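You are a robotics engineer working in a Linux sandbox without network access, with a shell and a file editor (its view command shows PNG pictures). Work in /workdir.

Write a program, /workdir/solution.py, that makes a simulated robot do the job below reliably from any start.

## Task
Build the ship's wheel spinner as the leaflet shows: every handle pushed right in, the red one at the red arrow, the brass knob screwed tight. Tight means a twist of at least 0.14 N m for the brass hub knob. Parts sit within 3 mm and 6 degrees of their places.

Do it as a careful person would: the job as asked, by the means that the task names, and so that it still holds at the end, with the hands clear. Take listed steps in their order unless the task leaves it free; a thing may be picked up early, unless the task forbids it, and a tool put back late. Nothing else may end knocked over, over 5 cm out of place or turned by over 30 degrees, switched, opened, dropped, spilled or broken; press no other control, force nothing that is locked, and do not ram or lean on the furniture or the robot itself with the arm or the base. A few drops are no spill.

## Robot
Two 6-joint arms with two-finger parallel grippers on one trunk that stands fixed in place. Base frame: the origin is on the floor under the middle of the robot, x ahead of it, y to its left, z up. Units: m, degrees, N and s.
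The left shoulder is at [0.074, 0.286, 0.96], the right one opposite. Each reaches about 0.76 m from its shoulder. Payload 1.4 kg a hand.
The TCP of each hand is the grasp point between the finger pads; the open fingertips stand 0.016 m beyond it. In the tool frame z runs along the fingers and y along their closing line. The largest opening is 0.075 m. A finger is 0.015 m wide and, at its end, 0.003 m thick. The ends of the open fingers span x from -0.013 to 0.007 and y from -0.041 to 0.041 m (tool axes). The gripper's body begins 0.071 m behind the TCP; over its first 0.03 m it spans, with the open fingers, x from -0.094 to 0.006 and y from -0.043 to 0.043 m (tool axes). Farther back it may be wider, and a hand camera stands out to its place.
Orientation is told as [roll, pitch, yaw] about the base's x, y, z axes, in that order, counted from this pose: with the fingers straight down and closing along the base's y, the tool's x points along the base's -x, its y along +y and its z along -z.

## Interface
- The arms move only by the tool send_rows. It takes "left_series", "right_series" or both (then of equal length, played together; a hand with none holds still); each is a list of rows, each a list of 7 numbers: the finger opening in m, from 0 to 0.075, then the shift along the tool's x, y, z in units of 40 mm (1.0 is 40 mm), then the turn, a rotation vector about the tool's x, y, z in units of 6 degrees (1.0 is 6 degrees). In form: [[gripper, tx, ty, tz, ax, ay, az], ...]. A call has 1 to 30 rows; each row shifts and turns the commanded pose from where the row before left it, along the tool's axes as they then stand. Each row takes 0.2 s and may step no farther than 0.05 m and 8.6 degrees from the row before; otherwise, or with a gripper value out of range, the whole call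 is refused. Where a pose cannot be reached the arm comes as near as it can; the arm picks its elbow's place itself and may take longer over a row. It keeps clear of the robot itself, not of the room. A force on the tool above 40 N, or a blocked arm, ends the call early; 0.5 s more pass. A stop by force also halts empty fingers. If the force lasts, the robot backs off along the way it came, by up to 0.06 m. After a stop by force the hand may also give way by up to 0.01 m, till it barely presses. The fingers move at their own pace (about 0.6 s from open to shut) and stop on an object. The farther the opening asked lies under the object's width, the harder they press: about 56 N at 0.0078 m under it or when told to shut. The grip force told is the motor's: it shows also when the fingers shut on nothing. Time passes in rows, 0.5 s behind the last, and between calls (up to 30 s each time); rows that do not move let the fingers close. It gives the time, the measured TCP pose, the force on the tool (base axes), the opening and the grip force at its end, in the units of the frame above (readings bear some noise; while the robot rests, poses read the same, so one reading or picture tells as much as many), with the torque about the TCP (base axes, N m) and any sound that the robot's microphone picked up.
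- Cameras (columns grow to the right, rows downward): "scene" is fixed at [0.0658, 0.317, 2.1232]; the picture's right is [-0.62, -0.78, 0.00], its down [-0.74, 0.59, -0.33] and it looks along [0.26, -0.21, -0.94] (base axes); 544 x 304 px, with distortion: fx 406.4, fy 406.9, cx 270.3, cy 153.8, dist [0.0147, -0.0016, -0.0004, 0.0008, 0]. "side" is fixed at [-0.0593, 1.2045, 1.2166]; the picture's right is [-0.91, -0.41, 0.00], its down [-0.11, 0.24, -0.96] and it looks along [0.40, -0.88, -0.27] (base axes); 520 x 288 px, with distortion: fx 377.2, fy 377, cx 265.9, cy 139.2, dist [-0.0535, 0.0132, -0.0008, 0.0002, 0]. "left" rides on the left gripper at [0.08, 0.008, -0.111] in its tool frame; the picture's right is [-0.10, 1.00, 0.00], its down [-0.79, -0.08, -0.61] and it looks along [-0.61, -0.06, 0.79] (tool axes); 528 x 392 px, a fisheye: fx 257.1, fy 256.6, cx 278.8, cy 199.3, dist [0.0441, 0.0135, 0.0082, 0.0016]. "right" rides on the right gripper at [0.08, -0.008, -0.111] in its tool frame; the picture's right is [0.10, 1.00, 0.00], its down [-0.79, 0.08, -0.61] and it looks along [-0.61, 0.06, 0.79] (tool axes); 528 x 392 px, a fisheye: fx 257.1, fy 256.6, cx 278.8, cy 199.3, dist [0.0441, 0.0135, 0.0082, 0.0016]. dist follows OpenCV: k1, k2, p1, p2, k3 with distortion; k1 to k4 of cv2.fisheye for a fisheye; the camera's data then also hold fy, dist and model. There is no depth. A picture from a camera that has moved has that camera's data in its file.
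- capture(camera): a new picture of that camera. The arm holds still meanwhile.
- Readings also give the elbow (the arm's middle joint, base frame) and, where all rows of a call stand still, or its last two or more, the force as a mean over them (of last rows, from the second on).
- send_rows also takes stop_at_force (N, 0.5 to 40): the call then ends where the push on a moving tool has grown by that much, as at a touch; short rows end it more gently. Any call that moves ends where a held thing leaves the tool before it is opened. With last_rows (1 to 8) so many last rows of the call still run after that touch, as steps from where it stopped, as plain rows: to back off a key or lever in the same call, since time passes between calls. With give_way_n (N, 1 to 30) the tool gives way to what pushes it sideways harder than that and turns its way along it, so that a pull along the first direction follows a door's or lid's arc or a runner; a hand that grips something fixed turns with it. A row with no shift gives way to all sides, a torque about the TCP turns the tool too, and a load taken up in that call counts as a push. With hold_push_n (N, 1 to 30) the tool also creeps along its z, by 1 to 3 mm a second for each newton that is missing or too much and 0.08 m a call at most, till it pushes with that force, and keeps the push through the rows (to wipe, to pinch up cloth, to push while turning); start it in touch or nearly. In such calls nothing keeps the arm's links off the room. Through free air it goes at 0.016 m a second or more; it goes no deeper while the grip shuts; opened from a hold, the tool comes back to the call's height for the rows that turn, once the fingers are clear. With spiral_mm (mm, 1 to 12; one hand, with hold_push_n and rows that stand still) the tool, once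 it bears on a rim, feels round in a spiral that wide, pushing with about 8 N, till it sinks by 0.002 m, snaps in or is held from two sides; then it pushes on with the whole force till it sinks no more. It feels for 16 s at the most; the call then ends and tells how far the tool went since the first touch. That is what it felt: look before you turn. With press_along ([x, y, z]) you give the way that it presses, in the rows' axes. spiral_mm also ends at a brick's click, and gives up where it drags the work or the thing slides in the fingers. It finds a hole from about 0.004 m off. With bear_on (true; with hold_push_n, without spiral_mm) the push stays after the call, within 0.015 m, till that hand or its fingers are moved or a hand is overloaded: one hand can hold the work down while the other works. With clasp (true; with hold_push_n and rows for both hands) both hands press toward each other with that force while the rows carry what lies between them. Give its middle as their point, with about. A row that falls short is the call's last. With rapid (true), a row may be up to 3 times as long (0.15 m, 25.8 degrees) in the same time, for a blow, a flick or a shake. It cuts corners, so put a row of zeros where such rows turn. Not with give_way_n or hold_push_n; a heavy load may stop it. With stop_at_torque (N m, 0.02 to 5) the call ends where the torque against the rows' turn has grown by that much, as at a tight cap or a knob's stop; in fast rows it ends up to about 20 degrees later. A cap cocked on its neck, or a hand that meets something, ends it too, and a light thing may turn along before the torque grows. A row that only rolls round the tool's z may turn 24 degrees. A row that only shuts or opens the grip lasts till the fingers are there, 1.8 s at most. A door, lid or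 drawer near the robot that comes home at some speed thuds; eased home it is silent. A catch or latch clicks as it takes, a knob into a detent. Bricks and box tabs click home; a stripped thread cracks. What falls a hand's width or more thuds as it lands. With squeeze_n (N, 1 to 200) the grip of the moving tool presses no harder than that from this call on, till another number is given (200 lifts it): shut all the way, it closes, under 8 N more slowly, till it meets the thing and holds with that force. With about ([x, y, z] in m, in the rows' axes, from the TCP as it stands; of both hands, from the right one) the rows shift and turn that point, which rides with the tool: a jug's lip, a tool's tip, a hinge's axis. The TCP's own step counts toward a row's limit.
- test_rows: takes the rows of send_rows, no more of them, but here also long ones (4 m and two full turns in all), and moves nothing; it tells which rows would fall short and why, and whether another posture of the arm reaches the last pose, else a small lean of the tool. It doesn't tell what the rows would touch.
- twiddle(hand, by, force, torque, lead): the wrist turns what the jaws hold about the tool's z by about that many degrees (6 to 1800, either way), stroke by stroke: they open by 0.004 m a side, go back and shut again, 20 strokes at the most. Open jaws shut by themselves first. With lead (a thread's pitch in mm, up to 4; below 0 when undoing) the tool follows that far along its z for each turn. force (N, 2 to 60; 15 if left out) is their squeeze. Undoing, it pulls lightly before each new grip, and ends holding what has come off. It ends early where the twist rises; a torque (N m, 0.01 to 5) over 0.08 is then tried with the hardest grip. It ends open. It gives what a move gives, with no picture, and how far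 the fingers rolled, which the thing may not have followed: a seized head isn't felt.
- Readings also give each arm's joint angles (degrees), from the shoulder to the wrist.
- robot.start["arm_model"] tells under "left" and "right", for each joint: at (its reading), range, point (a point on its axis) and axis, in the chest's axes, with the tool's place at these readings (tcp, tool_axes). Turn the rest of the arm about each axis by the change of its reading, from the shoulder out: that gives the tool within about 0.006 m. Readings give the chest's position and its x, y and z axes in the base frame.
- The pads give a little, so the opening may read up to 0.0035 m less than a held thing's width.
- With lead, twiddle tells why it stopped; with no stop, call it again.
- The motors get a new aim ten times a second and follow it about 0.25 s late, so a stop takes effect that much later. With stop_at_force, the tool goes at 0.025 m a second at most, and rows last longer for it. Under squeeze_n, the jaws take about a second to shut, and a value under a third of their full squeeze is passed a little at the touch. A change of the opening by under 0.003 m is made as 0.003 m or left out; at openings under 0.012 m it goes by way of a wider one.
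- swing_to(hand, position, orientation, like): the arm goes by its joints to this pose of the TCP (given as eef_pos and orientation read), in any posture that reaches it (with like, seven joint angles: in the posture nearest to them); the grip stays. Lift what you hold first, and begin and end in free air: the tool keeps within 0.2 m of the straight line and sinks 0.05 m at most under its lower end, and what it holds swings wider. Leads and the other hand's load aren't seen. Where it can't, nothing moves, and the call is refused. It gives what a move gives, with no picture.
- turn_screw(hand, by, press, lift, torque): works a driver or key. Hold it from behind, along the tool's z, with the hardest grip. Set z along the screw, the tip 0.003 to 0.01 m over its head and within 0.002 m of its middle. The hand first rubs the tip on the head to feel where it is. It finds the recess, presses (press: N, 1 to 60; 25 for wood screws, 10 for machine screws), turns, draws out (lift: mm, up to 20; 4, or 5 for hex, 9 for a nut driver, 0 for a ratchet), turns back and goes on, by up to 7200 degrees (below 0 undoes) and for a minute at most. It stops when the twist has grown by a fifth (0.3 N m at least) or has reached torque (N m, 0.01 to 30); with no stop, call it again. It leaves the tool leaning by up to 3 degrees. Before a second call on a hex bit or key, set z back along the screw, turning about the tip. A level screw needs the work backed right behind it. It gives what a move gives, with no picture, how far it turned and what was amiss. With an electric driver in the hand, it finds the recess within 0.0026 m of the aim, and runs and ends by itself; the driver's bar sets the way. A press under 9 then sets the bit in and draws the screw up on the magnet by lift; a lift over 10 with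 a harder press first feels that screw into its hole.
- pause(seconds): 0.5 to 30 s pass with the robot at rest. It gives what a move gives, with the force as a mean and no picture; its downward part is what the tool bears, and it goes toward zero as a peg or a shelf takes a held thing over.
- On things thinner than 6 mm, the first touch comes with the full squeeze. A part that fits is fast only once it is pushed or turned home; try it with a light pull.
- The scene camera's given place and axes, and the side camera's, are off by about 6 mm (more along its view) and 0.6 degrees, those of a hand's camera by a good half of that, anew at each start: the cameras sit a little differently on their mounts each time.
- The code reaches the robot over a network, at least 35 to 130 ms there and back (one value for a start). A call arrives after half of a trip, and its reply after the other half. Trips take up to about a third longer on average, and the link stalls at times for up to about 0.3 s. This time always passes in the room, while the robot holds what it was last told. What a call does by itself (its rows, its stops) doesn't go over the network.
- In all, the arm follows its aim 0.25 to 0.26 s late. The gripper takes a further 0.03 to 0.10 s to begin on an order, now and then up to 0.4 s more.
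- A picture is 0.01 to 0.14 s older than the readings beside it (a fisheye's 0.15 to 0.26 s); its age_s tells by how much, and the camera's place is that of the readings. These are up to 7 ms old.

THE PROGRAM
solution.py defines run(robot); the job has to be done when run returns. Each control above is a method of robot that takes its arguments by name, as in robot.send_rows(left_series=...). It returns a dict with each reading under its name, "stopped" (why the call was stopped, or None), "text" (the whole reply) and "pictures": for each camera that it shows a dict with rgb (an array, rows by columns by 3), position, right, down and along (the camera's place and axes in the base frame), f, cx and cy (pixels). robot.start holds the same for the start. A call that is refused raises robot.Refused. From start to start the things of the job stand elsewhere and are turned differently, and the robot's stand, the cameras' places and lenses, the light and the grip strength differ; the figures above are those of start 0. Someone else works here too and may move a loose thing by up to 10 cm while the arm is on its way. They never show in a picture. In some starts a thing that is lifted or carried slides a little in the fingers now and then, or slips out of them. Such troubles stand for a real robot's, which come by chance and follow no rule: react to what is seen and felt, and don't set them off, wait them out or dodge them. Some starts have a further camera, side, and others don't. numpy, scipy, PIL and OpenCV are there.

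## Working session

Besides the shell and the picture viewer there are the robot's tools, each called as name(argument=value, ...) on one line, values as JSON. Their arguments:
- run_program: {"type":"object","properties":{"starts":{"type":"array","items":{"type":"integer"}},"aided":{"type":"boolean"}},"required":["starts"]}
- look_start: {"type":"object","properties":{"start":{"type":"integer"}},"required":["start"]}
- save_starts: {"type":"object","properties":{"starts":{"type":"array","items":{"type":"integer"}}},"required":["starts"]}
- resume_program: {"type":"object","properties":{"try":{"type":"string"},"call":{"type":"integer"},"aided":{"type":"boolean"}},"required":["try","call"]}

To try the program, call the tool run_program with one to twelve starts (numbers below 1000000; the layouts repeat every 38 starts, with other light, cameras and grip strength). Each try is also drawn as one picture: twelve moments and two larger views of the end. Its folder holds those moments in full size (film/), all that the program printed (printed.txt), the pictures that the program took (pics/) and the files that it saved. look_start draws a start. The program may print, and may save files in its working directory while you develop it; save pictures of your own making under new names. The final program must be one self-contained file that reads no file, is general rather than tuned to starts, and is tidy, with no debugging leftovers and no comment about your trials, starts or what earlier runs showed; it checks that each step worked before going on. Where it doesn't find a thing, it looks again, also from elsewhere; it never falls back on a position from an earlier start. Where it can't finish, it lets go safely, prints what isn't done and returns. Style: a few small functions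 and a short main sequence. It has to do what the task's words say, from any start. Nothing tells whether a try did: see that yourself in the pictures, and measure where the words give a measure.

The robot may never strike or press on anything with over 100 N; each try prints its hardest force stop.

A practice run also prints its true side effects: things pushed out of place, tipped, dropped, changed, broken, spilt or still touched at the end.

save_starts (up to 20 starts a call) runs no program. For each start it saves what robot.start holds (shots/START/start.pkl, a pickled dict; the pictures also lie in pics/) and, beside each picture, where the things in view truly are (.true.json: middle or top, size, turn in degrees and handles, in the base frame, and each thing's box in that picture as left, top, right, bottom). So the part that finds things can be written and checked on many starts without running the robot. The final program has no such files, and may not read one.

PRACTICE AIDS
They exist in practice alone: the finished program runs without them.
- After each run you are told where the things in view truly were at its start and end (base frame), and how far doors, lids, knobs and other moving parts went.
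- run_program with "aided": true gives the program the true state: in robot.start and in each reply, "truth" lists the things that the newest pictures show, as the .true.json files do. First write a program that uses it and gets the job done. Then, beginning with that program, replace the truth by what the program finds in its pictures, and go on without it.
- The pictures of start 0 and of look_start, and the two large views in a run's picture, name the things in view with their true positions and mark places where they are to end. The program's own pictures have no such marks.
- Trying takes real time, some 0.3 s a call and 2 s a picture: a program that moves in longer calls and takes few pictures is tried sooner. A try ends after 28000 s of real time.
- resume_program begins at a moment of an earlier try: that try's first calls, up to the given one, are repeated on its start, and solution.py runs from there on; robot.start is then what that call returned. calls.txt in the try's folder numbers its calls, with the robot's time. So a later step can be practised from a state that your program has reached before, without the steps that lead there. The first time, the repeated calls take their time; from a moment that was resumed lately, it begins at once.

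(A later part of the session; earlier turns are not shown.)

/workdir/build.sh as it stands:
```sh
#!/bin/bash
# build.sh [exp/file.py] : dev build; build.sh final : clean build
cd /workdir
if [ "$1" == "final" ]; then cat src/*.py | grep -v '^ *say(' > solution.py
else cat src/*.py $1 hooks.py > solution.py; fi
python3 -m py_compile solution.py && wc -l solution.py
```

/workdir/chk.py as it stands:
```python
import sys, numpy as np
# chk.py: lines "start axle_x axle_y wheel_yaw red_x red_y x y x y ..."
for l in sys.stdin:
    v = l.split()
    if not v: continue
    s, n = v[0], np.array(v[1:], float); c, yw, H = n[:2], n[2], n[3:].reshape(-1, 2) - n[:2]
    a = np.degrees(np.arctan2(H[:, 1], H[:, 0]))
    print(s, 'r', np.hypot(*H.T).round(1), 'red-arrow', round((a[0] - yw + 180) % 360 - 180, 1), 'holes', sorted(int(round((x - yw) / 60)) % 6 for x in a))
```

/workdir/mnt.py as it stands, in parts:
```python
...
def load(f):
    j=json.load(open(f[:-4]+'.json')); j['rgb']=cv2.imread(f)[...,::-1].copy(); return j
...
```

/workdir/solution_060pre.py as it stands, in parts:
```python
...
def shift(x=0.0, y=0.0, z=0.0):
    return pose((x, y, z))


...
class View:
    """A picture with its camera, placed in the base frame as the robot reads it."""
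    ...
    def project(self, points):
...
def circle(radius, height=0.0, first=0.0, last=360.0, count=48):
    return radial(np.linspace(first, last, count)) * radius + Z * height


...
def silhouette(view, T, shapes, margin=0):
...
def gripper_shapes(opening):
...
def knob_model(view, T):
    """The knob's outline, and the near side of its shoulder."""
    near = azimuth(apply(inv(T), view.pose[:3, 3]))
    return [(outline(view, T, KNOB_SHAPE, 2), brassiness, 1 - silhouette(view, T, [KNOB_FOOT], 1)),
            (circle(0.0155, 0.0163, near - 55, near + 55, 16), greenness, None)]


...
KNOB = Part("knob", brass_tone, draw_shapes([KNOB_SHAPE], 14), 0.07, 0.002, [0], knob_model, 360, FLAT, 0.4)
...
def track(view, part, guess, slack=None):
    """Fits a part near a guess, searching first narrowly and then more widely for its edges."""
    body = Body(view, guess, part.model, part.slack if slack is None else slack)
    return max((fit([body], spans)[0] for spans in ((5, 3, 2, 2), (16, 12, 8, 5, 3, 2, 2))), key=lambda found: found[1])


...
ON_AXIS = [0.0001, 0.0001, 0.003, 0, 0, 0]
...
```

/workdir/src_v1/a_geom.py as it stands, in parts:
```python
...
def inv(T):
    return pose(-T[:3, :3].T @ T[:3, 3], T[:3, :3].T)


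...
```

```bash
cd /workdir && cp solution_060pre.py solution.py && cat > hk.py <<'EOF'
import pickle
from mnt import *
def draw(v,Ts,crop=(215,130,345,240)):
    k=4; im=cv2.resize(v.rgb[...,::-1].astype('u1'),None,fx=k,fy=k,interpolation=cv2.INTER_CUBIC)
    for T,col in zip(Ts,((255,0,255),(0,255,0),(0,0,255))):
        for p,_,_ in knob_model(v,T):
            for u in v.project(p): cv2.circle(im,tuple(np.int32((u+.5)*k-.5)),1,col,-1)
    return im[crop[1]*k:crop[3]*k,crop[0]*k:crop[2]*k]
if __name__=='__main__':
  rows=[]
  for dev,run,a,b in (('061_start264','058_start264','130','136'),('061_start278','059_start278','127','133')):
    log=pickle.load(open(f'runs/{dev}/log.pkl','rb')); notes={n['tag']:n for n in log['notes']}
    F=[f for f in log['fits'] if f['model']=='knob_model' and f['tag'][1]=='left' and notes[f['tag']]['width']<0.035]
    for f in F[:8]:
        n=notes[f['tag']]; H=inv(n['mount']@inv(np.eye(4)))
        held=n['mount']@inv(f['pose'])@f['T']; print(dev,f['tag'],'q %.2f'%f['q'],(held[:3,3]*1e3).round(1))
    f0=F[0]; n0=notes[f0['tag']]; guess=n0['mount']@inv(f0['pose'])@f0['guess']; row=[]
    for name in (a,b):
        v=View(load(f'runs/{run}/pics/{name}_left.png')); v.pose=n0['mount']
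        v.clear=cv2.erode(1-silhouette(v,np.eye(4),gripper_shapes(0.0306),3),np.ones((3,3)))
        T,q=track(v,KNOB,guess,None if name==a else ON_AXIS); T2,q2=track(v,KNOB,guess,[0.003,0.001,0.003,0,0,0])
        print('  failed run',name,'q %.2f'%q,(T[:3,3]*1e3).round(1),'looser q %.2f'%q2,(T2[:3,3]*1e3).round(1))
        row.append(draw(v,[guess,T,T2])); guess=shift(y=-T[1,3])@T
    rows.append(np.hstack(row))
  cv2.imwrite('v/a.png',np.vstack(rows))
EOF
python3 hk.py
```

```text
061_start264 (146, 'left') q 0.39 [-1.1 -0.5 22.3]
061_start264 (146, 'left') q 0.38 [-1.3 -0.7 22.3]
061_start264 (151, 'left') q 0.46 [-1.3 -0.  21.3]
061_start264 (151, 'left') q 0.46 [-1.3 -0.  21.3]
061_start264 (154, 'left') q 0.85 [-1.2 -0.  21.7]
061_start264 (154, 'left') q 0.85 [-1.2 -0.  21.7]
061_start264 (158, 'left') q 0.81 [-1.2 -0.  21.8]
061_start264 (158, 'left') q 0.81 [-1.2 -0.  21.8]
  failed run 130 q 0.38 [ 1.2 -0.5 21.9] looser q 0.76 [ 2.2 -0.2 19.6]
  failed run 136 q 0.23 [ 0.7  0.  19.1] looser q 0.42 [ 1.4 -4.1 19.7]
061_start278 (88, 'left') q 0.25 [ 5.8  2.8 24.8]
061_start278 (88, 'left') q 0.45 [ 0.4 -0.2 25.8]
061_start278 (93, 'left') q 0.40 [ 0.1 -0.  24.1]
061_start278 (93, 'left') q 0.40 [ 0.1 -0.  24.1]
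061_start278 (96, 'left') q 0.77 [ 0.3 -0.  25. ]
061_start278 (96, 'left') q 0.77 [ 0.3 -0.  25. ]
061_start278 (100, 'left') q 0.71 [ 0.3 -0.  25. ]
061_start278 (100, 'left') q 0.71 [ 0.3 -0.  25. ]
  failed run 127 q 0.45 [ 0.6 -0.5 25.8] looser q 0.90 [ 3.5 -0.1 19.9]
  failed run 133 q 0.33 [ 1.2  0.  29. ] looser q 0.38 [ 1.6 -2.9 23.5]
```

View /workdir/v/a.png

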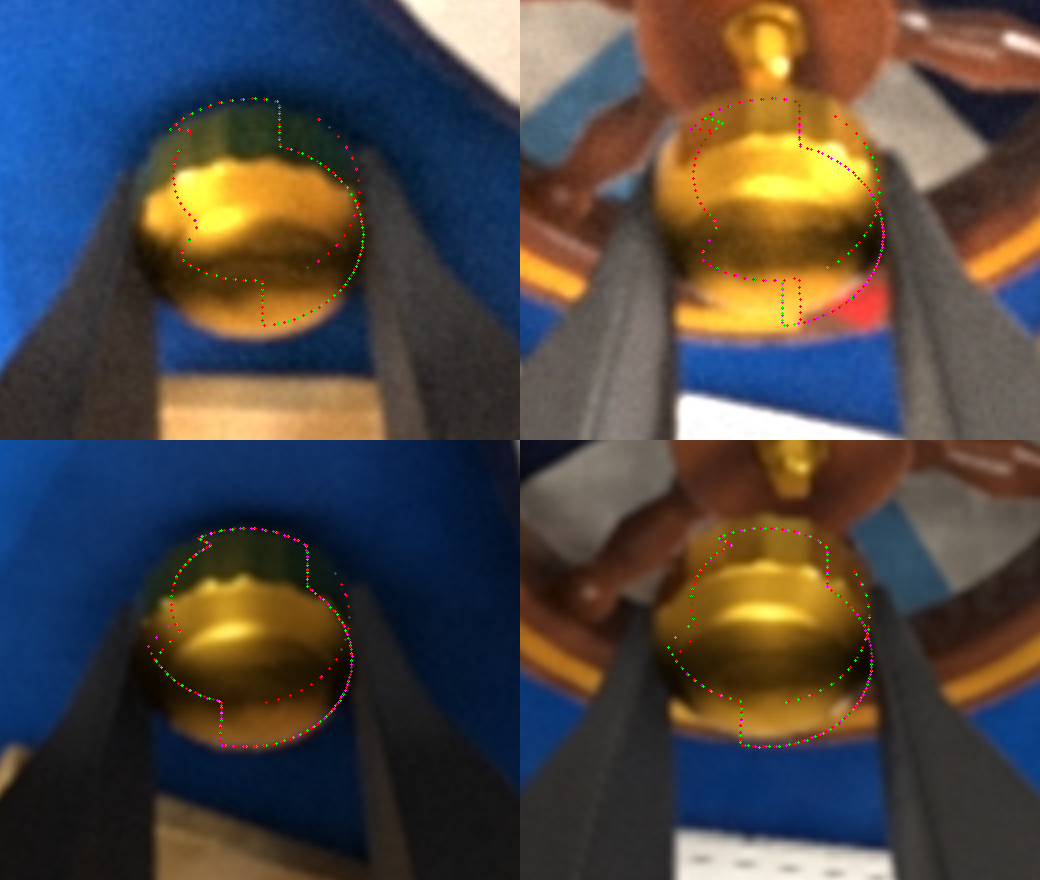

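```bash
cd /workdir && python3 - <<'EOF'
import pickle,glob,numpy as np
Q=[]
for f in sorted(glob.glob('runs/*/log.pkl')):
    if int(f[5:8])<30: continue
    log=pickle.load(open(f,'rb')); notes={n['tag']:n for n in log['notes']}; by={}
    for x in log['fits']:
        n=notes.get(x['tag'])
        if x['model']=='knob_model' and x['tag'][1]=='left' and n and n['width']<0.035:
            held=(n['mount']@np.linalg.inv(x['pose'])@x['T'])[2,3]
            if x['q']>=by.get(x['tag'][0],(-1,))[0]: by[x['tag'][0]]=(x['q'],held)
    v=[by[k] for k in sorted(by)]
    if len(v)>=4: Q.append([a[0] for a in v[:4]]+[(v[0][1]-v[2][1])*1e3,(v[1][1]-v[2][1])*1e3])
Q=np.array(Q); print(len(Q))
for i,n in enumerate(('pick','first look','second look','after push','z pick-second','z first-second')): print(n,np.percentile(Q[:,i],[0,5,25,50,95,100]).round(2))
EOF
```

```text
79
pick [0.37 0.42 0.6  0.73 0.88 0.92]
first look [0.22 0.4  0.52 0.65 0.89 1.  ]
second look [0.28 0.45 0.62 0.76 0.89 0.94]
after push [0.36 0.45 0.63 0.74 0.86 0.94]
z pick-second [-2.53 -1.75 -0.45 -0.29  0.74  2.28]
z first-second [ -3.04  -0.64  -0.4   -0.15   0.33 131.61]
```

```bash
cd /workdir && ./build.sh final && cmp solution.py solution_060pre.py && cp solution.py solution_062.py && diff solution_058.py solution.py; grep -n -E "say\(|open\(|pickle|truth" solution.py
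```

```text
1518 solution.py
662,663c662,663
<         """Places the camera on the hand by where it sees the open fingers."""
<         view = View(picture)
---
>         """Places the camera on the hand by where it sees the open fingers, searching wider till they fit well."""
>         view, fits = View(picture), []
665,666c665,666
<         for step in ((0, 0, 0), (3, 0, -4), (-3, 0, 4), (0, 3, 0), (0, -3, 0)):
<             fingers = Body(view, shift(*np.array(step) / 1000), fingers_model, [0.005] * 3 + [0.3] * 3)
---
>         for step in sorted(product((0, -0.005, 0.005, -0.01, 0.01), repeat=3), key=np.linalg.norm):
>             fingers = Body(view, shift(*step), fingers_model, [0.005] * 3 + [0.3] * 3)
668c668,671
<             self.mounts.append((share, inv(T) @ self.told_mount))
---
>             fits.append((share, inv(T) @ self.told_mount))
>             if share > 0.85 and len(fits) >= 7:
>                 break
>         self.mounts.append(max(fits, key=lambda found: found[0]))
674c677
<         if self.width > OPEN - 0.0005 and len(self.mounts) < 20:
---
>         if self.width > OPEN - 0.0005 and len(self.mounts) < 4:
```

run_program(starts=[274,282,283,284,285,286,287,288,289,290,291,292])

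```text
start 274: the program ran to its end; ended at 932 s after 630 calls; force stops 0; side effects: none; picture: runs/062_start274/film.png
truly, at the start (base frame, m): numbered spinner base middle [0.415, 0.215, 0.797], turned 93.0 degrees; ship wheel middle [0.453, 0.556, 0.78], turned 61.0 degrees; wheel handle middle [0.357, -0.031, 0.788], turned 173.0 degrees; wheel handle middle [0.359, -0.156, 0.788], turned 173.0 degrees; wheel handle middle [0.415, -0.03, 0.788], turned 173.0 degrees; red wheel handle middle [0.417, -0.155, 0.788], turned 173.0 degrees; wheel handle middle [0.473, -0.029, 0.788], turned 173.0 degrees; wheel handle middle [0.475, -0.154, 0.788], turned 173.0 degrees; brass hub knob middle [0.525, -0.061, 0.781], turned -89.0 degrees; handle board middle [0.438, -0.093, 0.773], turned -89.0 degrees; striped menu card middle [0.677, -0.204, 0.799], turned -121.0 degrees; side plate middle [0.43, -0.49, 0.77], turned -90.0 degrees
truly, at the end (base frame, m): numbered spinner base middle [0.424, 0.233, 0.797], turned 75.0 degrees; ship wheel middle [0.424, 0.233, 0.811], turned -65.0 degrees; wheel handle middle [0.482, 0.315, 0.81], turned -47.0 degrees; wheel handle middle [0.323, 0.241, 0.81], turned 75.0 degrees; wheel handle middle [0.525, 0.223, 0.81], turned -108.0 degrees; red wheel handle middle [0.466, 0.14, 0.81], turned -170.0 degrees; wheel handle middle [0.382, 0.325, 0.81], turned 12.0 degrees; wheel handle middle [0.366, 0.151, 0.81], turned 133.0 degrees; brass hub knob middle [0.424, 0.233, 0.836], turned -6.0 degrees; side plate middle [0.43, -0.49, 0.77], turned -90.0 degrees; handle board middle [0.436, -0.093, 0.773], turned -89.0 degrees; wheel board middle [0.453, 0.556, 0.771], turned -89.0 degrees;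 wrapped lifebuoy biscuit middle [0.694, -0.337, 0.831], turned -119.0 degrees; striped menu card middle [0.677, -0.204, 0.799], turned -121.0 degrees; wrapped lifebuoy biscuit middle [0.695, -0.336, 0.813], turned -122.0 degrees; wrapped sailboat biscuit middle [0.695, -0.337, 0.795], turned -123.0 degrees

start 282: the program ran to its end; ended at 848 s after 558 calls; force stops 0; side effects: none; picture: runs/062_start282/film.png
truly, at the start (base frame, m): numbered spinner base middle [0.446, 0.123, 0.797], turned -173.0 degrees; ship wheel middle [0.419, 0.48, 0.78], turned -22.0 degrees; wheel handle middle [0.378, -0.106, 0.788], turned 173.0 degrees; wheel handle middle [0.38, -0.231, 0.788], turned 173.0 degrees; wheel handle middle [0.436, -0.105, 0.788], turned 173.0 degrees; red wheel handle middle [0.438, -0.23, 0.788], turned 173.0 degrees; wheel handle middle [0.494, -0.105, 0.788], turned 173.0 degrees; wheel handle middle [0.496, -0.23, 0.788], turned 173.0 degrees; brass hub knob middle [0.54, -0.119, 0.781], turned 76.0 degrees; handle board middle [0.459, -0.168, 0.773], turned -89.0 degrees
truly, at the end (base frame, m): numbered spinner base middle [0.451, 0.137, 0.797], turned -180.0 degrees; ship wheel middle [0.451, 0.137, 0.811], turned -73.0 degrees; wheel handle middle [0.519, 0.212, 0.81], turned -53.0 degrees; wheel handle middle [0.353, 0.158, 0.81], turned 67.0 degrees; wheel handle middle [0.55, 0.114, 0.81], turned -116.0 degrees; red wheel handle middle [0.481, 0.04, 0.81], turned -175.0 degrees; wheel handle middle [0.421, 0.233, 0.81], turned 7.0 degrees; wheel handle middle [0.383, 0.062, 0.81], turned 125.0 degrees; brass hub knob middle [0.451, 0.137, 0.836], turned 164.0 degrees; handle board middle [0.458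, -0.168, 0.773], turned -89.0 degrees; wheel board middle [0.444, 0.447, 0.771], turned -93.0 degrees; side plate middle [0.43, -0.59, 0.77], turned -90.0 degrees; striped menu card middle [0.677, -0.304, 0.799], turned -121.0 degrees; wrapped lifebuoy biscuit middle [0.694, -0.437, 0.831], turned -119.0 degrees; wrapped lifebuoy biscuit middle [0.695, -0.436, 0.813], turned -122.0 degrees; wrapped sailboat biscuit middle [0.695, -0.437, 0.795], turned -123.0 degrees

start 283: the program ran to its end; ended at 895 s after 613 calls; force stops 0; side effects: none; picture: runs/062_start283/film.png
truly, at the start (base frame, m): numbered spinner base middle [0.421, 0.109, 0.797], turned -101.0 degrees; ship wheel middle [0.368, 0.418, 0.78], turned 19.0 degrees; wheel handle middle [0.327, -0.16, 0.788], turned 172.0 degrees; wheel handle middle [0.326, -0.285, 0.788], turned 171.0 degrees; wheel handle middle [0.385, -0.161, 0.788], turned 172.0 degrees; red wheel handle middle [0.384, -0.286, 0.788], turned 171.0 degrees; wheel handle middle [0.443, -0.161, 0.788], turned 172.0 degrees; wheel handle middle [0.442, -0.286, 0.788], turned 171.0 degrees; brass hub knob middle [0.519, -0.187, 0.781], turned 149.0 degrees; handle board middle [0.407, -0.224, 0.773], turned -91.0 degrees; striped menu card middle [0.627, -0.354, 0.799], turned -121.0 degrees; spinner leaflet middle [0.67, 0.08, 0.893], turned -90.0 degrees; wrapped lifebuoy biscuit middle [0.644, -0.487, 0.831], turned -119.0 degrees; wrapped whale biscuit middle [0.704, -0.385, 0.831], turned -119.0 degrees
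truly, at the end (base frame, m): numbered spinner base middle [0.43, 0.124, 0.797], turned -109.0 degrees; ship wheel middle [0.43, 0.124, 0.811], turned -66.0 degrees; wheel handle middle [0.489, 0.206, 0.81], turned 156.0 degrees; wheel handle middle [0.329, 0.134, 0.81], turned -82.0 degrees; wheel handle middle [0.531, 0.114, 0.81], turned -106.0 degrees; red wheel handle middle [0.472, 0.031, 0.81], turned -167.0 degrees; wheel handle middle [0.388, 0.216, 0.81], turned 14.0 degrees; wheel handle middle [0.371, 0.042, 0.81], turned 120.0 degrees; brass hub knob middle [0.43, 0.124, 0.836], turned -119.0 degrees; handle board middle [0.407, -0.224, 0.773], turned -91.0 degrees; wheel board middle [0.396, 0.443, 0.771], turned -90.0 degrees; striped menu card middle [0.627, -0.354, 0.799], turned -121.0 degrees; striped menu card middle [0.644, 0.456, 0.802], turned -55.0 degrees; side plate middle [0.38, -0.64, 0.77], turned -90.0 degrees; wrapped lifebuoy biscuit middle [0.644, -0.487, 0.831], turned -119.0 degrees; wrapped lifebuoy biscuit middle [0.645, -0.486, 0.813], turned -122.0 degrees

start 284: the program ran to its end; ended at 1002 s after 657 calls; force stops 0; side effects: none; picture: runs/062_start284/film.png
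truly, at the start (base frame, m): numbered spinner base middle [0.492, 0.181, 0.797], turned -88.0 degrees; ship wheel middle [0.39, 0.545, 0.78], turned 113.0 degrees; wheel handle middle [0.381, -0.077, 0.788], turned 167.0 degrees; wheel handle middle [0.371, -0.202, 0.788], turned 167.0 degrees; wheel handle middle [0.439, -0.082, 0.788], turned 167.0 degrees; red wheel handle middle [0.429, -0.207, 0.788], turned 167.0 degrees; wheel handle middle [0.497, -0.087, 0.788], turned 167.0 degrees; wheel handle middle [0.487, -0.211, 0.788], turned 167.0 degrees; brass hub knob middle [0.571, -0.111, 0.781], turned -152.0 degrees; side plate middle [0.43, -0.54, 0.77], turned -90.0 degrees; handle board middle [0.456, -0.147, 0.773], turned -95.0 degrees; wheel board middle [0.449, 0.474, 0.771], turned -94.0 degrees; spinner leaflet middle [0.72, 0.18, 0.893], turned -90.0 degrees
truly, at the end (base frame, m): numbered spinner base middle [0.493, 0.198, 0.797], turned -100.0 degrees; ship wheel middle [0.493, 0.197, 0.811], turned -69.0 degrees; wheel handle middle [0.557, 0.275, 0.81], turned -53.0 degrees; wheel handle middle [0.393, 0.212, 0.81], turned 71.0 degrees; wheel handle middle [0.593, 0.181, 0.81], turned -111.0 degrees; red wheel handle middle [0.529, 0.102, 0.81], turned 32.0 degrees; wheel handle middle [0.457, 0.291, 0.81], turned 9.0 degrees; wheel handle middle [0.43, 0.119, 0.81], turned 129.0 degrees; brass hub knob middle [0.493, 0.198, 0.836], turned -68.0 degrees; handle board middle [0.455, -0.147, 0.773], turned -95.0 degrees; wheel board middle [0.449, 0.474, 0.771], turned -94.0 degrees; side plate middle [0.43, -0.54, 0.77], turned -90.0 degrees; striped menu card middle [0.677, -0.254, 0.799], turned -121.0 degrees; wrapped lifebuoy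 biscuit middle [0.694, -0.387, 0.831], turned -119.0 degrees; wrapped lifebuoy biscuit middle [0.695, -0.386, 0.813], turned -122.0 degrees; wrapped sailboat biscuit middle [0.695, -0.387, 0.795], turned -123.0 degrees

start 285: the program ran to its end; ended at 908 s after 604 calls; force stops 0; side effects: none; picture: runs/062_start285/film.png
truly, at the start (base frame, m): numbered spinner base middle [0.433, 0.148, 0.797], turned -92.0 degrees; ship wheel middle [0.423, 0.51, 0.78], turned 167.0 degrees; wheel handle middle [0.367, -0.118, 0.788], turned 176.0 degrees; wheel handle middle [0.375, -0.243, 0.788], turned 176.0 degrees; wheel handle middle [0.425, -0.114, 0.788], turned 176.0 degrees; red wheel handle middle [0.433, -0.239, 0.788], turned 176.0 degrees; wheel handle middle [0.482, -0.11, 0.788], turned 176.0 degrees; wheel handle middle [0.491, -0.235, 0.788], turned 176.0 degrees; brass hub knob middle [0.556, -0.12, 0.781], turned -157.0 degrees; side plate middle [0.43, -0.59, 0.77], turned -90.0 degrees; handle board middle [0.451, -0.176, 0.773], turned -86.0 degrees; spinner leaflet middle [0.72, 0.13, 0.893], turned -90.0 degrees
truly, at the end (base frame, m): numbered spinner base middle [0.438, 0.158, 0.797], turned -96.0 degrees; ship wheel middle [0.438, 0.158, 0.811], turned -66.0 degrees; wheel handle middle [0.497, 0.24, 0.81], turned -47.0 degrees; wheel handle middle [0.337, 0.169, 0.81], turned 74.0 degrees; wheel handle middle [0.539, 0.147, 0.81], turned -108.0 degrees; red wheel handle middle [0.478, 0.065, 0.81], turned 35.0 degrees; wheel handle middle [0.396, 0.25, 0.81], turned 14.0 degrees; wheel handle middle [0.378, 0.077, 0.81], turned 131.0 degrees; brass hub knob middle [0.438, 0.158, 0.836], turned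 -64.0 degrees; handle board middle [0.451, -0.176, 0.773], turned -86.0 degrees; wheel board middle [0.447, 0.482, 0.771], turned -91.0 degrees; side plate middle [0.43, -0.59, 0.77], turned -90.0 degrees; striped menu card middle [0.677, -0.304, 0.799], turned -121.0 degrees; wrapped lifebuoy biscuit middle [0.694, -0.437, 0.831], turned -119.0 degrees; wrapped lifebuoy biscuit middle [0.695, -0.436, 0.813], turned -122.0 degrees; wrapped sailboat biscuit middle [0.695, -0.437, 0.795], turned -123.0 degrees

start 286: the program ran to its end; ended at 884 s after 573 calls; force stops 0; side effects: none; picture: runs/062_start286/film.png
truly, at the start (base frame, m): numbered spinner base middle [0.467, 0.203, 0.797], turned 105.0 degrees; ship wheel middle [0.418, 0.477, 0.78], turned 60.0 degrees; wheel handle middle [0.38, -0.057, 0.788], turned 174.0 degrees; wheel handle middle [0.384, -0.182, 0.788], turned 174.0 degrees; wheel handle middle [0.438, -0.055, 0.788], turned 174.0 degrees; red wheel handle middle [0.442, -0.18, 0.788], turned 174.0 degrees; wheel handle middle [0.496, -0.054, 0.788], turned 174.0 degrees; wheel handle middle [0.5, -0.178, 0.788], turned 174.0 degrees; brass hub knob middle [0.575, -0.055, 0.781], turned -34.0 degrees; side plate middle [0.43, -0.54, 0.77], turned -90.0 degrees; handle board middle [0.462, -0.118, 0.773], turned -88.0 degrees; spinner leaflet middle [0.72, 0.18, 0.893], turned -90.0 degrees
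truly, at the end (base frame, m): numbered spinner base middle [0.474, 0.214, 0.797], turned 101.0 degrees; ship wheel middle [0.474, 0.214, 0.811], turned -69.0 degrees; wheel handle middle [0.539, 0.292, 0.81], turned 151.0 degrees; wheel handle middle [0.374, 0.23, 0.81], turned 71.0 degrees; wheel handle middle [0.574, 0.197, 0.81], turned 92.0 degrees; red wheel handle middle [0.51, 0.119, 0.81], turned -171.0 degrees; wheel handle middle [0.439, 0.309, 0.81], turned -149.0 degrees; wheel handle middle [0.41, 0.136, 0.81], turned 122.0 degrees; brass hub knob middle [0.474, 0.214, 0.836], turned 58.0 degrees; handle board middle [0.462, -0.118, 0.773], turned -88.0 degrees; wheel board middle [0.462, 0.515, 0.771], turned -90.0 degrees; side plate middle [0.43, -0.54, 0.77], turned -90.0 degrees; striped menu card middle [0.677, -0.254, 0.799], turned -121.0 degrees; wrapped lifebuoy biscuit middle [0.694, -0.387, 0.831], turned -119.0 degrees; wrapped lifebuoy biscuit middle [0.695, -0.386, 0.813], turned -122.0 degrees; wrapped sailboat biscuit middle [0.695, -0.387, 0.795], turned -123.0 degrees

start 287: the program ran to its end; ended at 982 s after 628 calls; force stops 0; side effects: none; picture: runs/062_start287/film.png
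truly, at the start (base frame, m): numbered spinner base middle [0.413, 0.088, 0.797], turned -106.0 degrees; ship wheel middle [0.377, 0.425, 0.78], turned 178.0 degrees; wheel handle middle [0.315, -0.162, 0.788], turned 173.0 degrees; wheel handle middle [0.317, -0.287, 0.788], turned 173.0 degrees; wheel handle middle [0.373, -0.161, 0.788], turned 173.0 degrees; red wheel handle middle [0.375, -0.286, 0.788], turned 173.0 degrees; wheel handle middle [0.431, -0.16, 0.788], turned 173.0 degrees; wheel handle middle [0.433, -0.285, 0.788], turned 173.0 degrees; brass hub knob middle [0.476, -0.183, 0.781], turned 97.0 degrees; handle board middle [0.396, -0.224, 0.773], turned -89.0 degrees; striped menu card middle [0.627, -0.354, 0.799], turned -121.0 degrees; spinner leaflet middle [0.67, 0.08, 0.893], turned -90.0 degrees; wrapped whale biscuit middle [0.704, -0.385, 0.831], turned -119.0 degrees; wrapped lifebuoy biscuit middle [0.644, -0.487, 0.831], turned -119.0 degrees
truly, at the end (base frame, m): numbered spinner base middle [0.422, 0.1, 0.797], turned -116.0 degrees; ship wheel middle [0.422, 0.1, 0.811], turned -71.0 degrees; wheel handle middle [0.489, 0.177, 0.81], turned -52.0 degrees; wheel handle middle [0.323, 0.119, 0.81], turned 67.0 degrees; wheel handle middle [0.522, 0.081, 0.81], turned -112.0 degrees; red wheel handle middle [0.456, 0.004, 0.81], turned -172.0 degrees; wheel handle middle [0.39, 0.196, 0.81], turned 6.0 degrees; wheel handle middle [0.356, 0.024, 0.81], turned 127.0 degrees; brass hub knob middle [0.422, 0.1, 0.836], turned -174.0 degrees; handle board middle [0.395, -0.224, 0.773], turned -89.0 degrees; wheel board middle [0.404, 0.412, 0.771], turned -86.0 degrees; striped menu card middle [0.627, -0.354, 0.799], turned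 -121.0 degrees; striped menu card middle [0.644, 0.456, 0.802], turned -55.0 degrees; side plate middle [0.38, -0.64, 0.77], turned -90.0 degrees; wrapped lifebuoy biscuit middle [0.644, -0.487, 0.831], turned -119.0 degrees; wrapped lifebuoy biscuit middle [0.645, -0.486, 0.813], turned -122.0 degrees

start 288: the program ran to its end; ended at 995 s after 654 calls; force stops 0; side effects: none; picture: runs/062_start288/film.png
truly, at the start (base frame, m): numbered spinner base middle [0.405, 0.017, 0.797], turned 172.0 degrees; ship wheel middle [0.392, 0.268, 0.78], turned 180.0 degrees; wheel handle middle [0.329, -0.224, 0.788], turned 173.0 degrees; wheel handle middle [0.331, -0.349, 0.788], turned 173.0 degrees; wheel handle middle [0.387, -0.223, 0.788], turned 173.0 degrees; red wheel handle middle [0.389, -0.348, 0.788], turned 173.0 degrees; wheel handle middle [0.445, -0.222, 0.788], turned 173.0 degrees; wheel handle middle [0.447, -0.347, 0.788], turned 173.0 degrees; brass hub knob middle [0.497, -0.254, 0.781], turned -89.0 degrees; handle board middle [0.41, -0.286, 0.773], turned -89.0 degrees; striped menu card middle [0.627, -0.404, 0.799], turned -121.0 degrees; spinner leaflet middle [0.67, 0.03, 0.893], turned -90.0 degrees; wrapped lifebuoy biscuit middle [0.644, -0.537, 0.831], turned -119.0 degrees; wrapped whale biscuit middle [0.704, -0.435, 0.831], turned -119.0 degrees; wrapped lifebuoy biscuit middle [0.645, -0.536, 0.813], turned -122.0 degrees; wrapped whale biscuit middle [0.704, -0.435, 0.813], turned -119.0 degrees
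truly, at the end (base frame, m): numbered spinner base middle [0.414, 0.03, 0.797], turned 168.0 degrees; ship wheel middle [0.414, 0.03, 0.811], turned -74.0 degrees; wheel handle middle [0.484, 0.103, 0.81], turned -54.0 degrees; wheel handle middle [0.315, 0.054, 0.81], turned 66.0 degrees; wheel handle middle [0.512, 0.006, 0.81], turned -115.0 degrees; red wheel handle middle [0.442, -0.068, 0.81], turned -176.0 degrees; wheel handle middle [0.385, 0.127, 0.81], turned 5.0 degrees; wheel handle middle [0.343, -0.043, 0.81], turned 124.0 degrees; brass hub knob middle [0.414, 0.03, 0.836], turned 16.0 degrees; handle board middle [0.41, -0.286, 0.773], turned -89.0 degrees; wheel board middle [0.402, 0.364, 0.771], turned -92.0 degrees; striped menu card middle [0.627, -0.404, 0.799], turned -121.0 degrees; striped menu card middle [0.644, 0.406, 0.802], turned -55.0 degrees; wrapped lifebuoy biscuit middle [0.644, -0.537, 0.831], turned -119.0 degrees; wrapped whale biscuit middle [0.669, 0.501, 0.831], turned -53.0 degrees; wrapped lifebuoy biscuit middle [0.666, 0.5, 0.813], turned -55.0 degrees

start 289: the program ran to its end; ended at 945 s after 610 calls; force stops 0; side effects: none; picture: runs/062_start289/film.png
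truly, at the start (base frame, m): numbered spinner base middle [0.44, 0.078, 0.797], turned -4.0 degrees; ship wheel middle [0.452, 0.441, 0.78], turned 56.0 degrees; wheel handle middle [0.373, -0.148, 0.788], turned 170.0 degrees; wheel handle middle [0.367, -0.273, 0.788], turned 170.0 degrees; wheel handle middle [0.431, -0.15, 0.788], turned 170.0 degrees; red wheel handle middle [0.425, -0.275, 0.788], turned 170.0 degrees; wheel handle middle [0.489, -0.153, 0.788], turned 170.0 degrees; wheel handle middle [0.483, -0.278, 0.788], turned 170.0 degrees; brass hub knob middle [0.539, -0.188, 0.781], turned -92.0 degrees; side plate middle [0.43, -0.59, 0.77], turned -90.0 degrees; handle board middle [0.45, -0.214, 0.773], turned -92.0 degrees
truly, at the end (base frame, m): numbered spinner base middle [0.444, 0.094, 0.797], turned -10.0 degrees; ship wheel middle [0.444, 0.094, 0.811], turned -69.0 degrees; wheel handle middle [0.508, 0.173, 0.81], turned -51.0 degrees; wheel handle middle [0.344, 0.109, 0.81], turned -85.0 degrees; wheel handle middle [0.544, 0.078, 0.81], turned -113.0 degrees; red wheel handle middle [0.481, -0.001, 0.81], turned -171.0 degrees; wheel handle middle [0.408, 0.189, 0.81], turned 8.0 degrees; wheel handle middle [0.38, 0.016, 0.81], turned 128.0 degrees; brass hub knob middle [0.444, 0.094, 0.836], turned -1.0 degrees; handle board middle [0.449, -0.214, 0.773], turned -92.0 degrees; wheel board middle [0.451, 0.441, 0.771], turned -94.0 degrees; side plate middle [0.43, -0.59, 0.77], turned -90.0 degrees; striped menu card middle [0.677, -0.304, 0.799], turned -121.0 degrees; wrapped lifebuoy biscuit middle [0.694, -0.437, 0.831], turned -119.0 degrees; spinner leaflet middle [0.72, 0.13, 0.893], turned -90.0 degrees

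start 290: the program ran to its end; ended at 973 s after 654 calls; force stops 0; side effects: none; picture: runs/062_start290/film.png
truly, at the start (base frame, m): numbered spinner base middle [0.458, 0.174, 0.797], turned 90.0 degrees; ship wheel middle [0.413, 0.483, 0.78], turned 133.0 degrees; wheel handle middle [0.386, -0.078, 0.788], turned 171.0 degrees; wheel handle middle [0.383, -0.203, 0.788], turned 171.0 degrees; wheel handle middle [0.444, -0.079, 0.788], turned 171.0 degrees; red wheel handle middle [0.441, -0.204, 0.788], turned 171.0 degrees; wheel handle middle [0.502, -0.081, 0.788], turned 171.0 degrees; wheel handle middle [0.499, -0.206, 0.788], turned 171.0 degrees; brass hub knob middle [0.553, -0.115, 0.781], turned -91.0 degrees; handle board middle [0.465, -0.143, 0.773], turned -91.0 degrees; striped menu card middle [0.677, -0.254, 0.799], turned -121.0 degrees; spinner leaflet middle [0.72, 0.18, 0.893], turned -90.0 degrees
truly, at the end (base frame, m): numbered spinner base middle [0.464, 0.188, 0.797], turned 84.0 degrees; ship wheel middle [0.464, 0.188, 0.811], turned -70.0 degrees; wheel handle middle [0.529, 0.265, 0.81], turned -54.0 degrees; wheel handle middle [0.364, 0.205, 0.81], turned 68.0 degrees; wheel handle middle [0.564, 0.17, 0.81], turned -113.0 degrees; red wheel handle middle [0.499, 0.093, 0.81], turned -171.0 degrees; wheel handle middle [0.429, 0.283, 0.81], turned 7.0 degrees; wheel handle middle [0.399, 0.11, 0.81], turned 128.0 degrees; brass hub knob middle [0.464, 0.188, 0.836], turned 1.0 degrees; handle board middle [0.463, -0.143, 0.773], turned -92.0 degrees; wheel board middle [0.462, 0.515, 0.771], turned -90.0 degrees; side plate middle [0.43, -0.54, 0.77], turned -90.0 degrees; striped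 menu card middle [0.677, -0.254, 0.799], turned -121.0 degrees; wrapped lifebuoy biscuit middle [0.694, -0.387, 0.831], turned -119.0 degrees; wrapped lifebuoy biscuit middle [0.695, -0.386, 0.813], turned -122.0 degrees; wrapped sailboat biscuit middle [0.695, -0.387, 0.795], turned -123.0 degrees

start 291: the program ran to its end; ended at 969 s after 661 calls; force stops 0; side effects: none; picture: runs/062_start291/film.png
truly, at the start (base frame, m): numbered spinner base middle [0.399, 0.057, 0.797], turned 178.0 degrees; ship wheel middle [0.366, 0.318, 0.78], turned -165.0 degrees; wheel handle middle [0.339, -0.243, 0.788], turned 172.0 degrees; wheel handle middle [0.339, -0.368, 0.788], turned 172.0 degrees; wheel handle middle [0.397, -0.242, 0.788], turned 172.0 degrees; red wheel handle middle [0.397, -0.367, 0.788], turned 172.0 degrees; wheel handle middle [0.455, -0.242, 0.788], turned 172.0 degrees; wheel handle middle [0.455, -0.367, 0.788], turned 172.0 degrees; brass hub knob middle [0.517, -0.277, 0.781], turned 150.0 degrees; handle board middle [0.419, -0.306, 0.773], turned -90.0 degrees; spinner leaflet middle [0.67, 0.03, 0.893], turned -90.0 degrees; wheel board middle [0.392, 0.357, 0.771], turned -89.0 degrees; striped menu card middle [0.627, -0.404, 0.799], turned -121.0 degrees
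truly, at the end (base frame, m): numbered spinner base middle [0.408, 0.077, 0.797], turned 166.0 degrees; ship wheel middle [0.408, 0.076, 0.811], turned -70.0 degrees; wheel handle middle [0.473, 0.154, 0.81], turned -53.0 degrees; wheel handle middle [0.308, 0.094, 0.81], turned 69.0 degrees; wheel handle middle [0.509, 0.057, 0.81], turned -116.0 degrees; red wheel handle middle [0.443, -0.019, 0.81], turned -171.0 degrees; wheel handle middle [0.373, 0.172, 0.81], turned 7.0 degrees; wheel handle middle [0.342, -0.001, 0.81], turned 127.0 degrees; brass hub knob middle [0.408, 0.077, 0.836], turned -118.0 degrees; wheel board middle [0.392, 0.357, 0.771], turned -89.0 degrees; handle board middle [0.418, -0.306, 0.773], turned -90.0 degrees; striped menu card middle [0.627, -0.404, 0.799], turned -121.0 degrees; striped menu card middle [0.644, 0.406, 0.802], turned -55.0 degrees; wrapped lifebuoy biscuit middle [0.644, -0.537, 0.831], turned -119.0 degrees; wrapped whale biscuit middle [0.669, 0.501, 0.831], turned -53.0 degrees; wrapped lifebuoy biscuit middle [0.666, 0.5, 0.813], turned -55.0 degrees

start 292: the program ran to its end; ended at 913 s after 574 calls; force stops 0; side effects: none; picture: runs/062_start292/film.png
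truly, at the start (base frame, m): numbered spinner base middle [0.396, 0.038, 0.797], turned -91.0 degrees; ship wheel middle [0.36, 0.334, 0.78], turned -22.0 degrees; wheel handle middle [0.329, -0.224, 0.788], turned 167.0 degrees; wheel handle middle [0.318, -0.348, 0.788], turned 167.0 degrees; wheel handle middle [0.387, -0.229, 0.788], turned 167.0 degrees; red wheel handle middle [0.375, -0.353, 0.788], turned 167.0 degrees; wheel handle middle [0.445, -0.234, 0.788], turned 167.0 degrees; wheel handle middle [0.433, -0.359, 0.788], turned 167.0 degrees; brass hub knob middle [0.484, -0.264, 0.781], turned -78.0 degrees; handle board middle [0.403, -0.294, 0.773], turned -95.0 degrees; striped menu card middle [0.627, -0.404, 0.799], turned -121.0 degrees; wheel board middle [0.398, 0.339, 0.771], turned -90.0 degrees; spinner leaflet middle [0.67, 0.03, 0.893], turned -90.0 degrees
truly, at the end (base frame, m): numbered spinner base middle [0.4, 0.052, 0.797], turned -94.0 degrees; ship wheel middle [0.4, 0.052, 0.811], turned -73.0 degrees; wheel handle middle [0.469, 0.126, 0.81], turned -54.0 degrees; wheel handle middle [0.37, 0.148, 0.81], turned 6.0 degrees; wheel handle middle [0.499, 0.029, 0.81], turned -114.0 degrees; red wheel handle middle [0.429, -0.045, 0.81], turned -174.0 degrees; wheel handle middle [0.301, 0.075, 0.81], turned 63.0 degrees; wheel handle middle [0.331, -0.022, 0.81], turned 125.0 degrees; brass hub knob middle [0.4, 0.052, 0.836], turned 23.0 degrees; wheel board middle [0.398, 0.339, 0.771], turned -90.0 degrees; handle board middle [0.402, -0.294, 0.773], turned -95.0 degrees; striped menu card middle [0.627, -0.404, 0.799], turned -121.0 degrees; striped menu card middle [0.644, 0.406, 0.802], turned -55.0 degrees; wrapped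 whale biscuit middle [0.669, 0.501, 0.831], turned -53.0 degrees; wrapped lifebuoy biscuit middle [0.644, -0.537, 0.831], turned -119.0 degrees; wrapped lifebuoy biscuit middle [0.666, 0.5, 0.813], turned -55.0 degrees
```

```bash
cd /workdir && cmp solution.py solution_062.py && wc -l solution.py && python3 chk.py <<'EOF'
274 424 233 -65 466 140 482 315 323 241 525 223 382 325 366 151
282 451 137 -73 481 40 519 212 353 158 550 114 421 233 383 62
283 430 124 -66 472 31 489 206 329 134 531 114 388 216 371 42
284 493 197 -69 529 102 557 275 393 212 593 181 457 291 430 119
285 438 158 -66 478 65 497 240 337 169 539 147 396 250 378 77
286 474 214 -69 510 119 539 292 374 230 574 197 439 309 410 136
287 422 100 -71 456 4 489 177 323 119 522 81 390 196 356 24
288 414 30 -74 442 -68 484 103 315 54 512 6 385 127 343 -43
289 444 94 -69 481 -1 508 173 344 109 544 78 408 189 380 16
290 464 188 -70 499 93 529 265 364 205 564 170 429 283 399 110
291 408 76 -70 443 -19 473 154 308 94 509 57 373 172 342 -1
292 400 52 -73 429 -45 469 126 370 148 499 29 301 75 331 -22
EOF
ls runs/062_start292
```

```text
1518 solution.py
274 r [102.  100.4 101.3 101.5 101.1 100.4] red-arrow -0.7 holes [0, 1, 2, 3, 4, 5]
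282 r [101.5 101.2 100.2 101.6 100.6 101.2] red-arrow 0.2 holes [0, 1, 2, 3, 4, 5]
283 r [102.  101.  101.5 101.5 101.1 101. ] red-arrow 0.3 holes [0, 1, 2, 3, 4, 5]
284 r [101.6 100.9 101.1 101.3 100.7 100.3] red-arrow -0.2 holes [0, 1, 2, 3, 4, 5]
285 r [101.2 101.  101.6 101.6 101.1 100.8] red-arrow -0.7 holes [0, 1, 2, 3, 4, 5]
286 r [101.6 101.5 101.3 101.4 101.2 100.9] red-arrow -0.2 holes [0, 1, 2, 3, 4, 5]
287 r [101.8 102.1 100.8 101.8 101.2 100.7] red-arrow 0.5 holes [0, 1, 2, 3, 4, 5]
288 r [101.9 101.1 101.9 100.9 101.2 101.8] red-arrow -0.1 holes [0, 1, 2, 3, 4, 5]
289 r [102.  101.7 101.1 101.3 101.6 100.9] red-arrow 0.3 holes [0, 1, 2, 3, 4, 5]
290 r [101.2 100.8 101.4 101.6 101.2 101.5] red-arrow 0.2 holes [0, 1, 2, 3, 4, 5]
291 r [101.2 101.5 101.6 102.8 102.2 101.4] red-arrow 0.2 holes [0, 1, 2, 3, 4, 5]
292 r [101.2 101.2 100.6 101.6 101.6 101.2] red-arrow -0.4 holes [0, 1, 2, 3, 4, 5]
calls.txt
film
film.png
pics
printed.txt
solution.py
```

```bash
cd /workdir && wc -l src/* && cat build.sh && cat chk.py
```

```text
   96 src/a_geom.py
   47 src/b_view.py
  153 src/c_fit.py
  108 src/d_models.py
  128 src/e_search.py
  163 src/f_hand.py
  284 src/g_job.py
  242 src/h_knob.py
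  327 src/i_handles.py
 1548 total
#!/bin/bash
# build.sh [exp/file.py] : dev build; build.sh final : clean build
cd /workdir
if [ "$1" == "final" ]; then cat src/*.py | grep -v '^ *say(' > solution.py
else cat src/*.py $1 hooks.py > solution.py; fi
python3 -m py_compile solution.py && wc -l solution.py
import sys, numpy as np
# chk.py: lines "start axle_x axle_y wheel_yaw red_x red_y x y x y ..."
for l in sys.stdin:
    v = l.split()
    if not v: continue
    s, n = v[0], np.array(v[1:], float); c, yw, H = n[:2], n[2], n[3:].reshape(-1, 2) - n[:2]
    a = np.degrees(np.arctan2(H[:, 1], H[:, 0]))
    print(s, 'r', np.hypot(*H.T).round(1), 'red-arrow', round((a[0] - yw + 180) % 360 - 180, 1), 'holes', sorted(int(round((x - yw) / 60)) % 6 for x in a))
```

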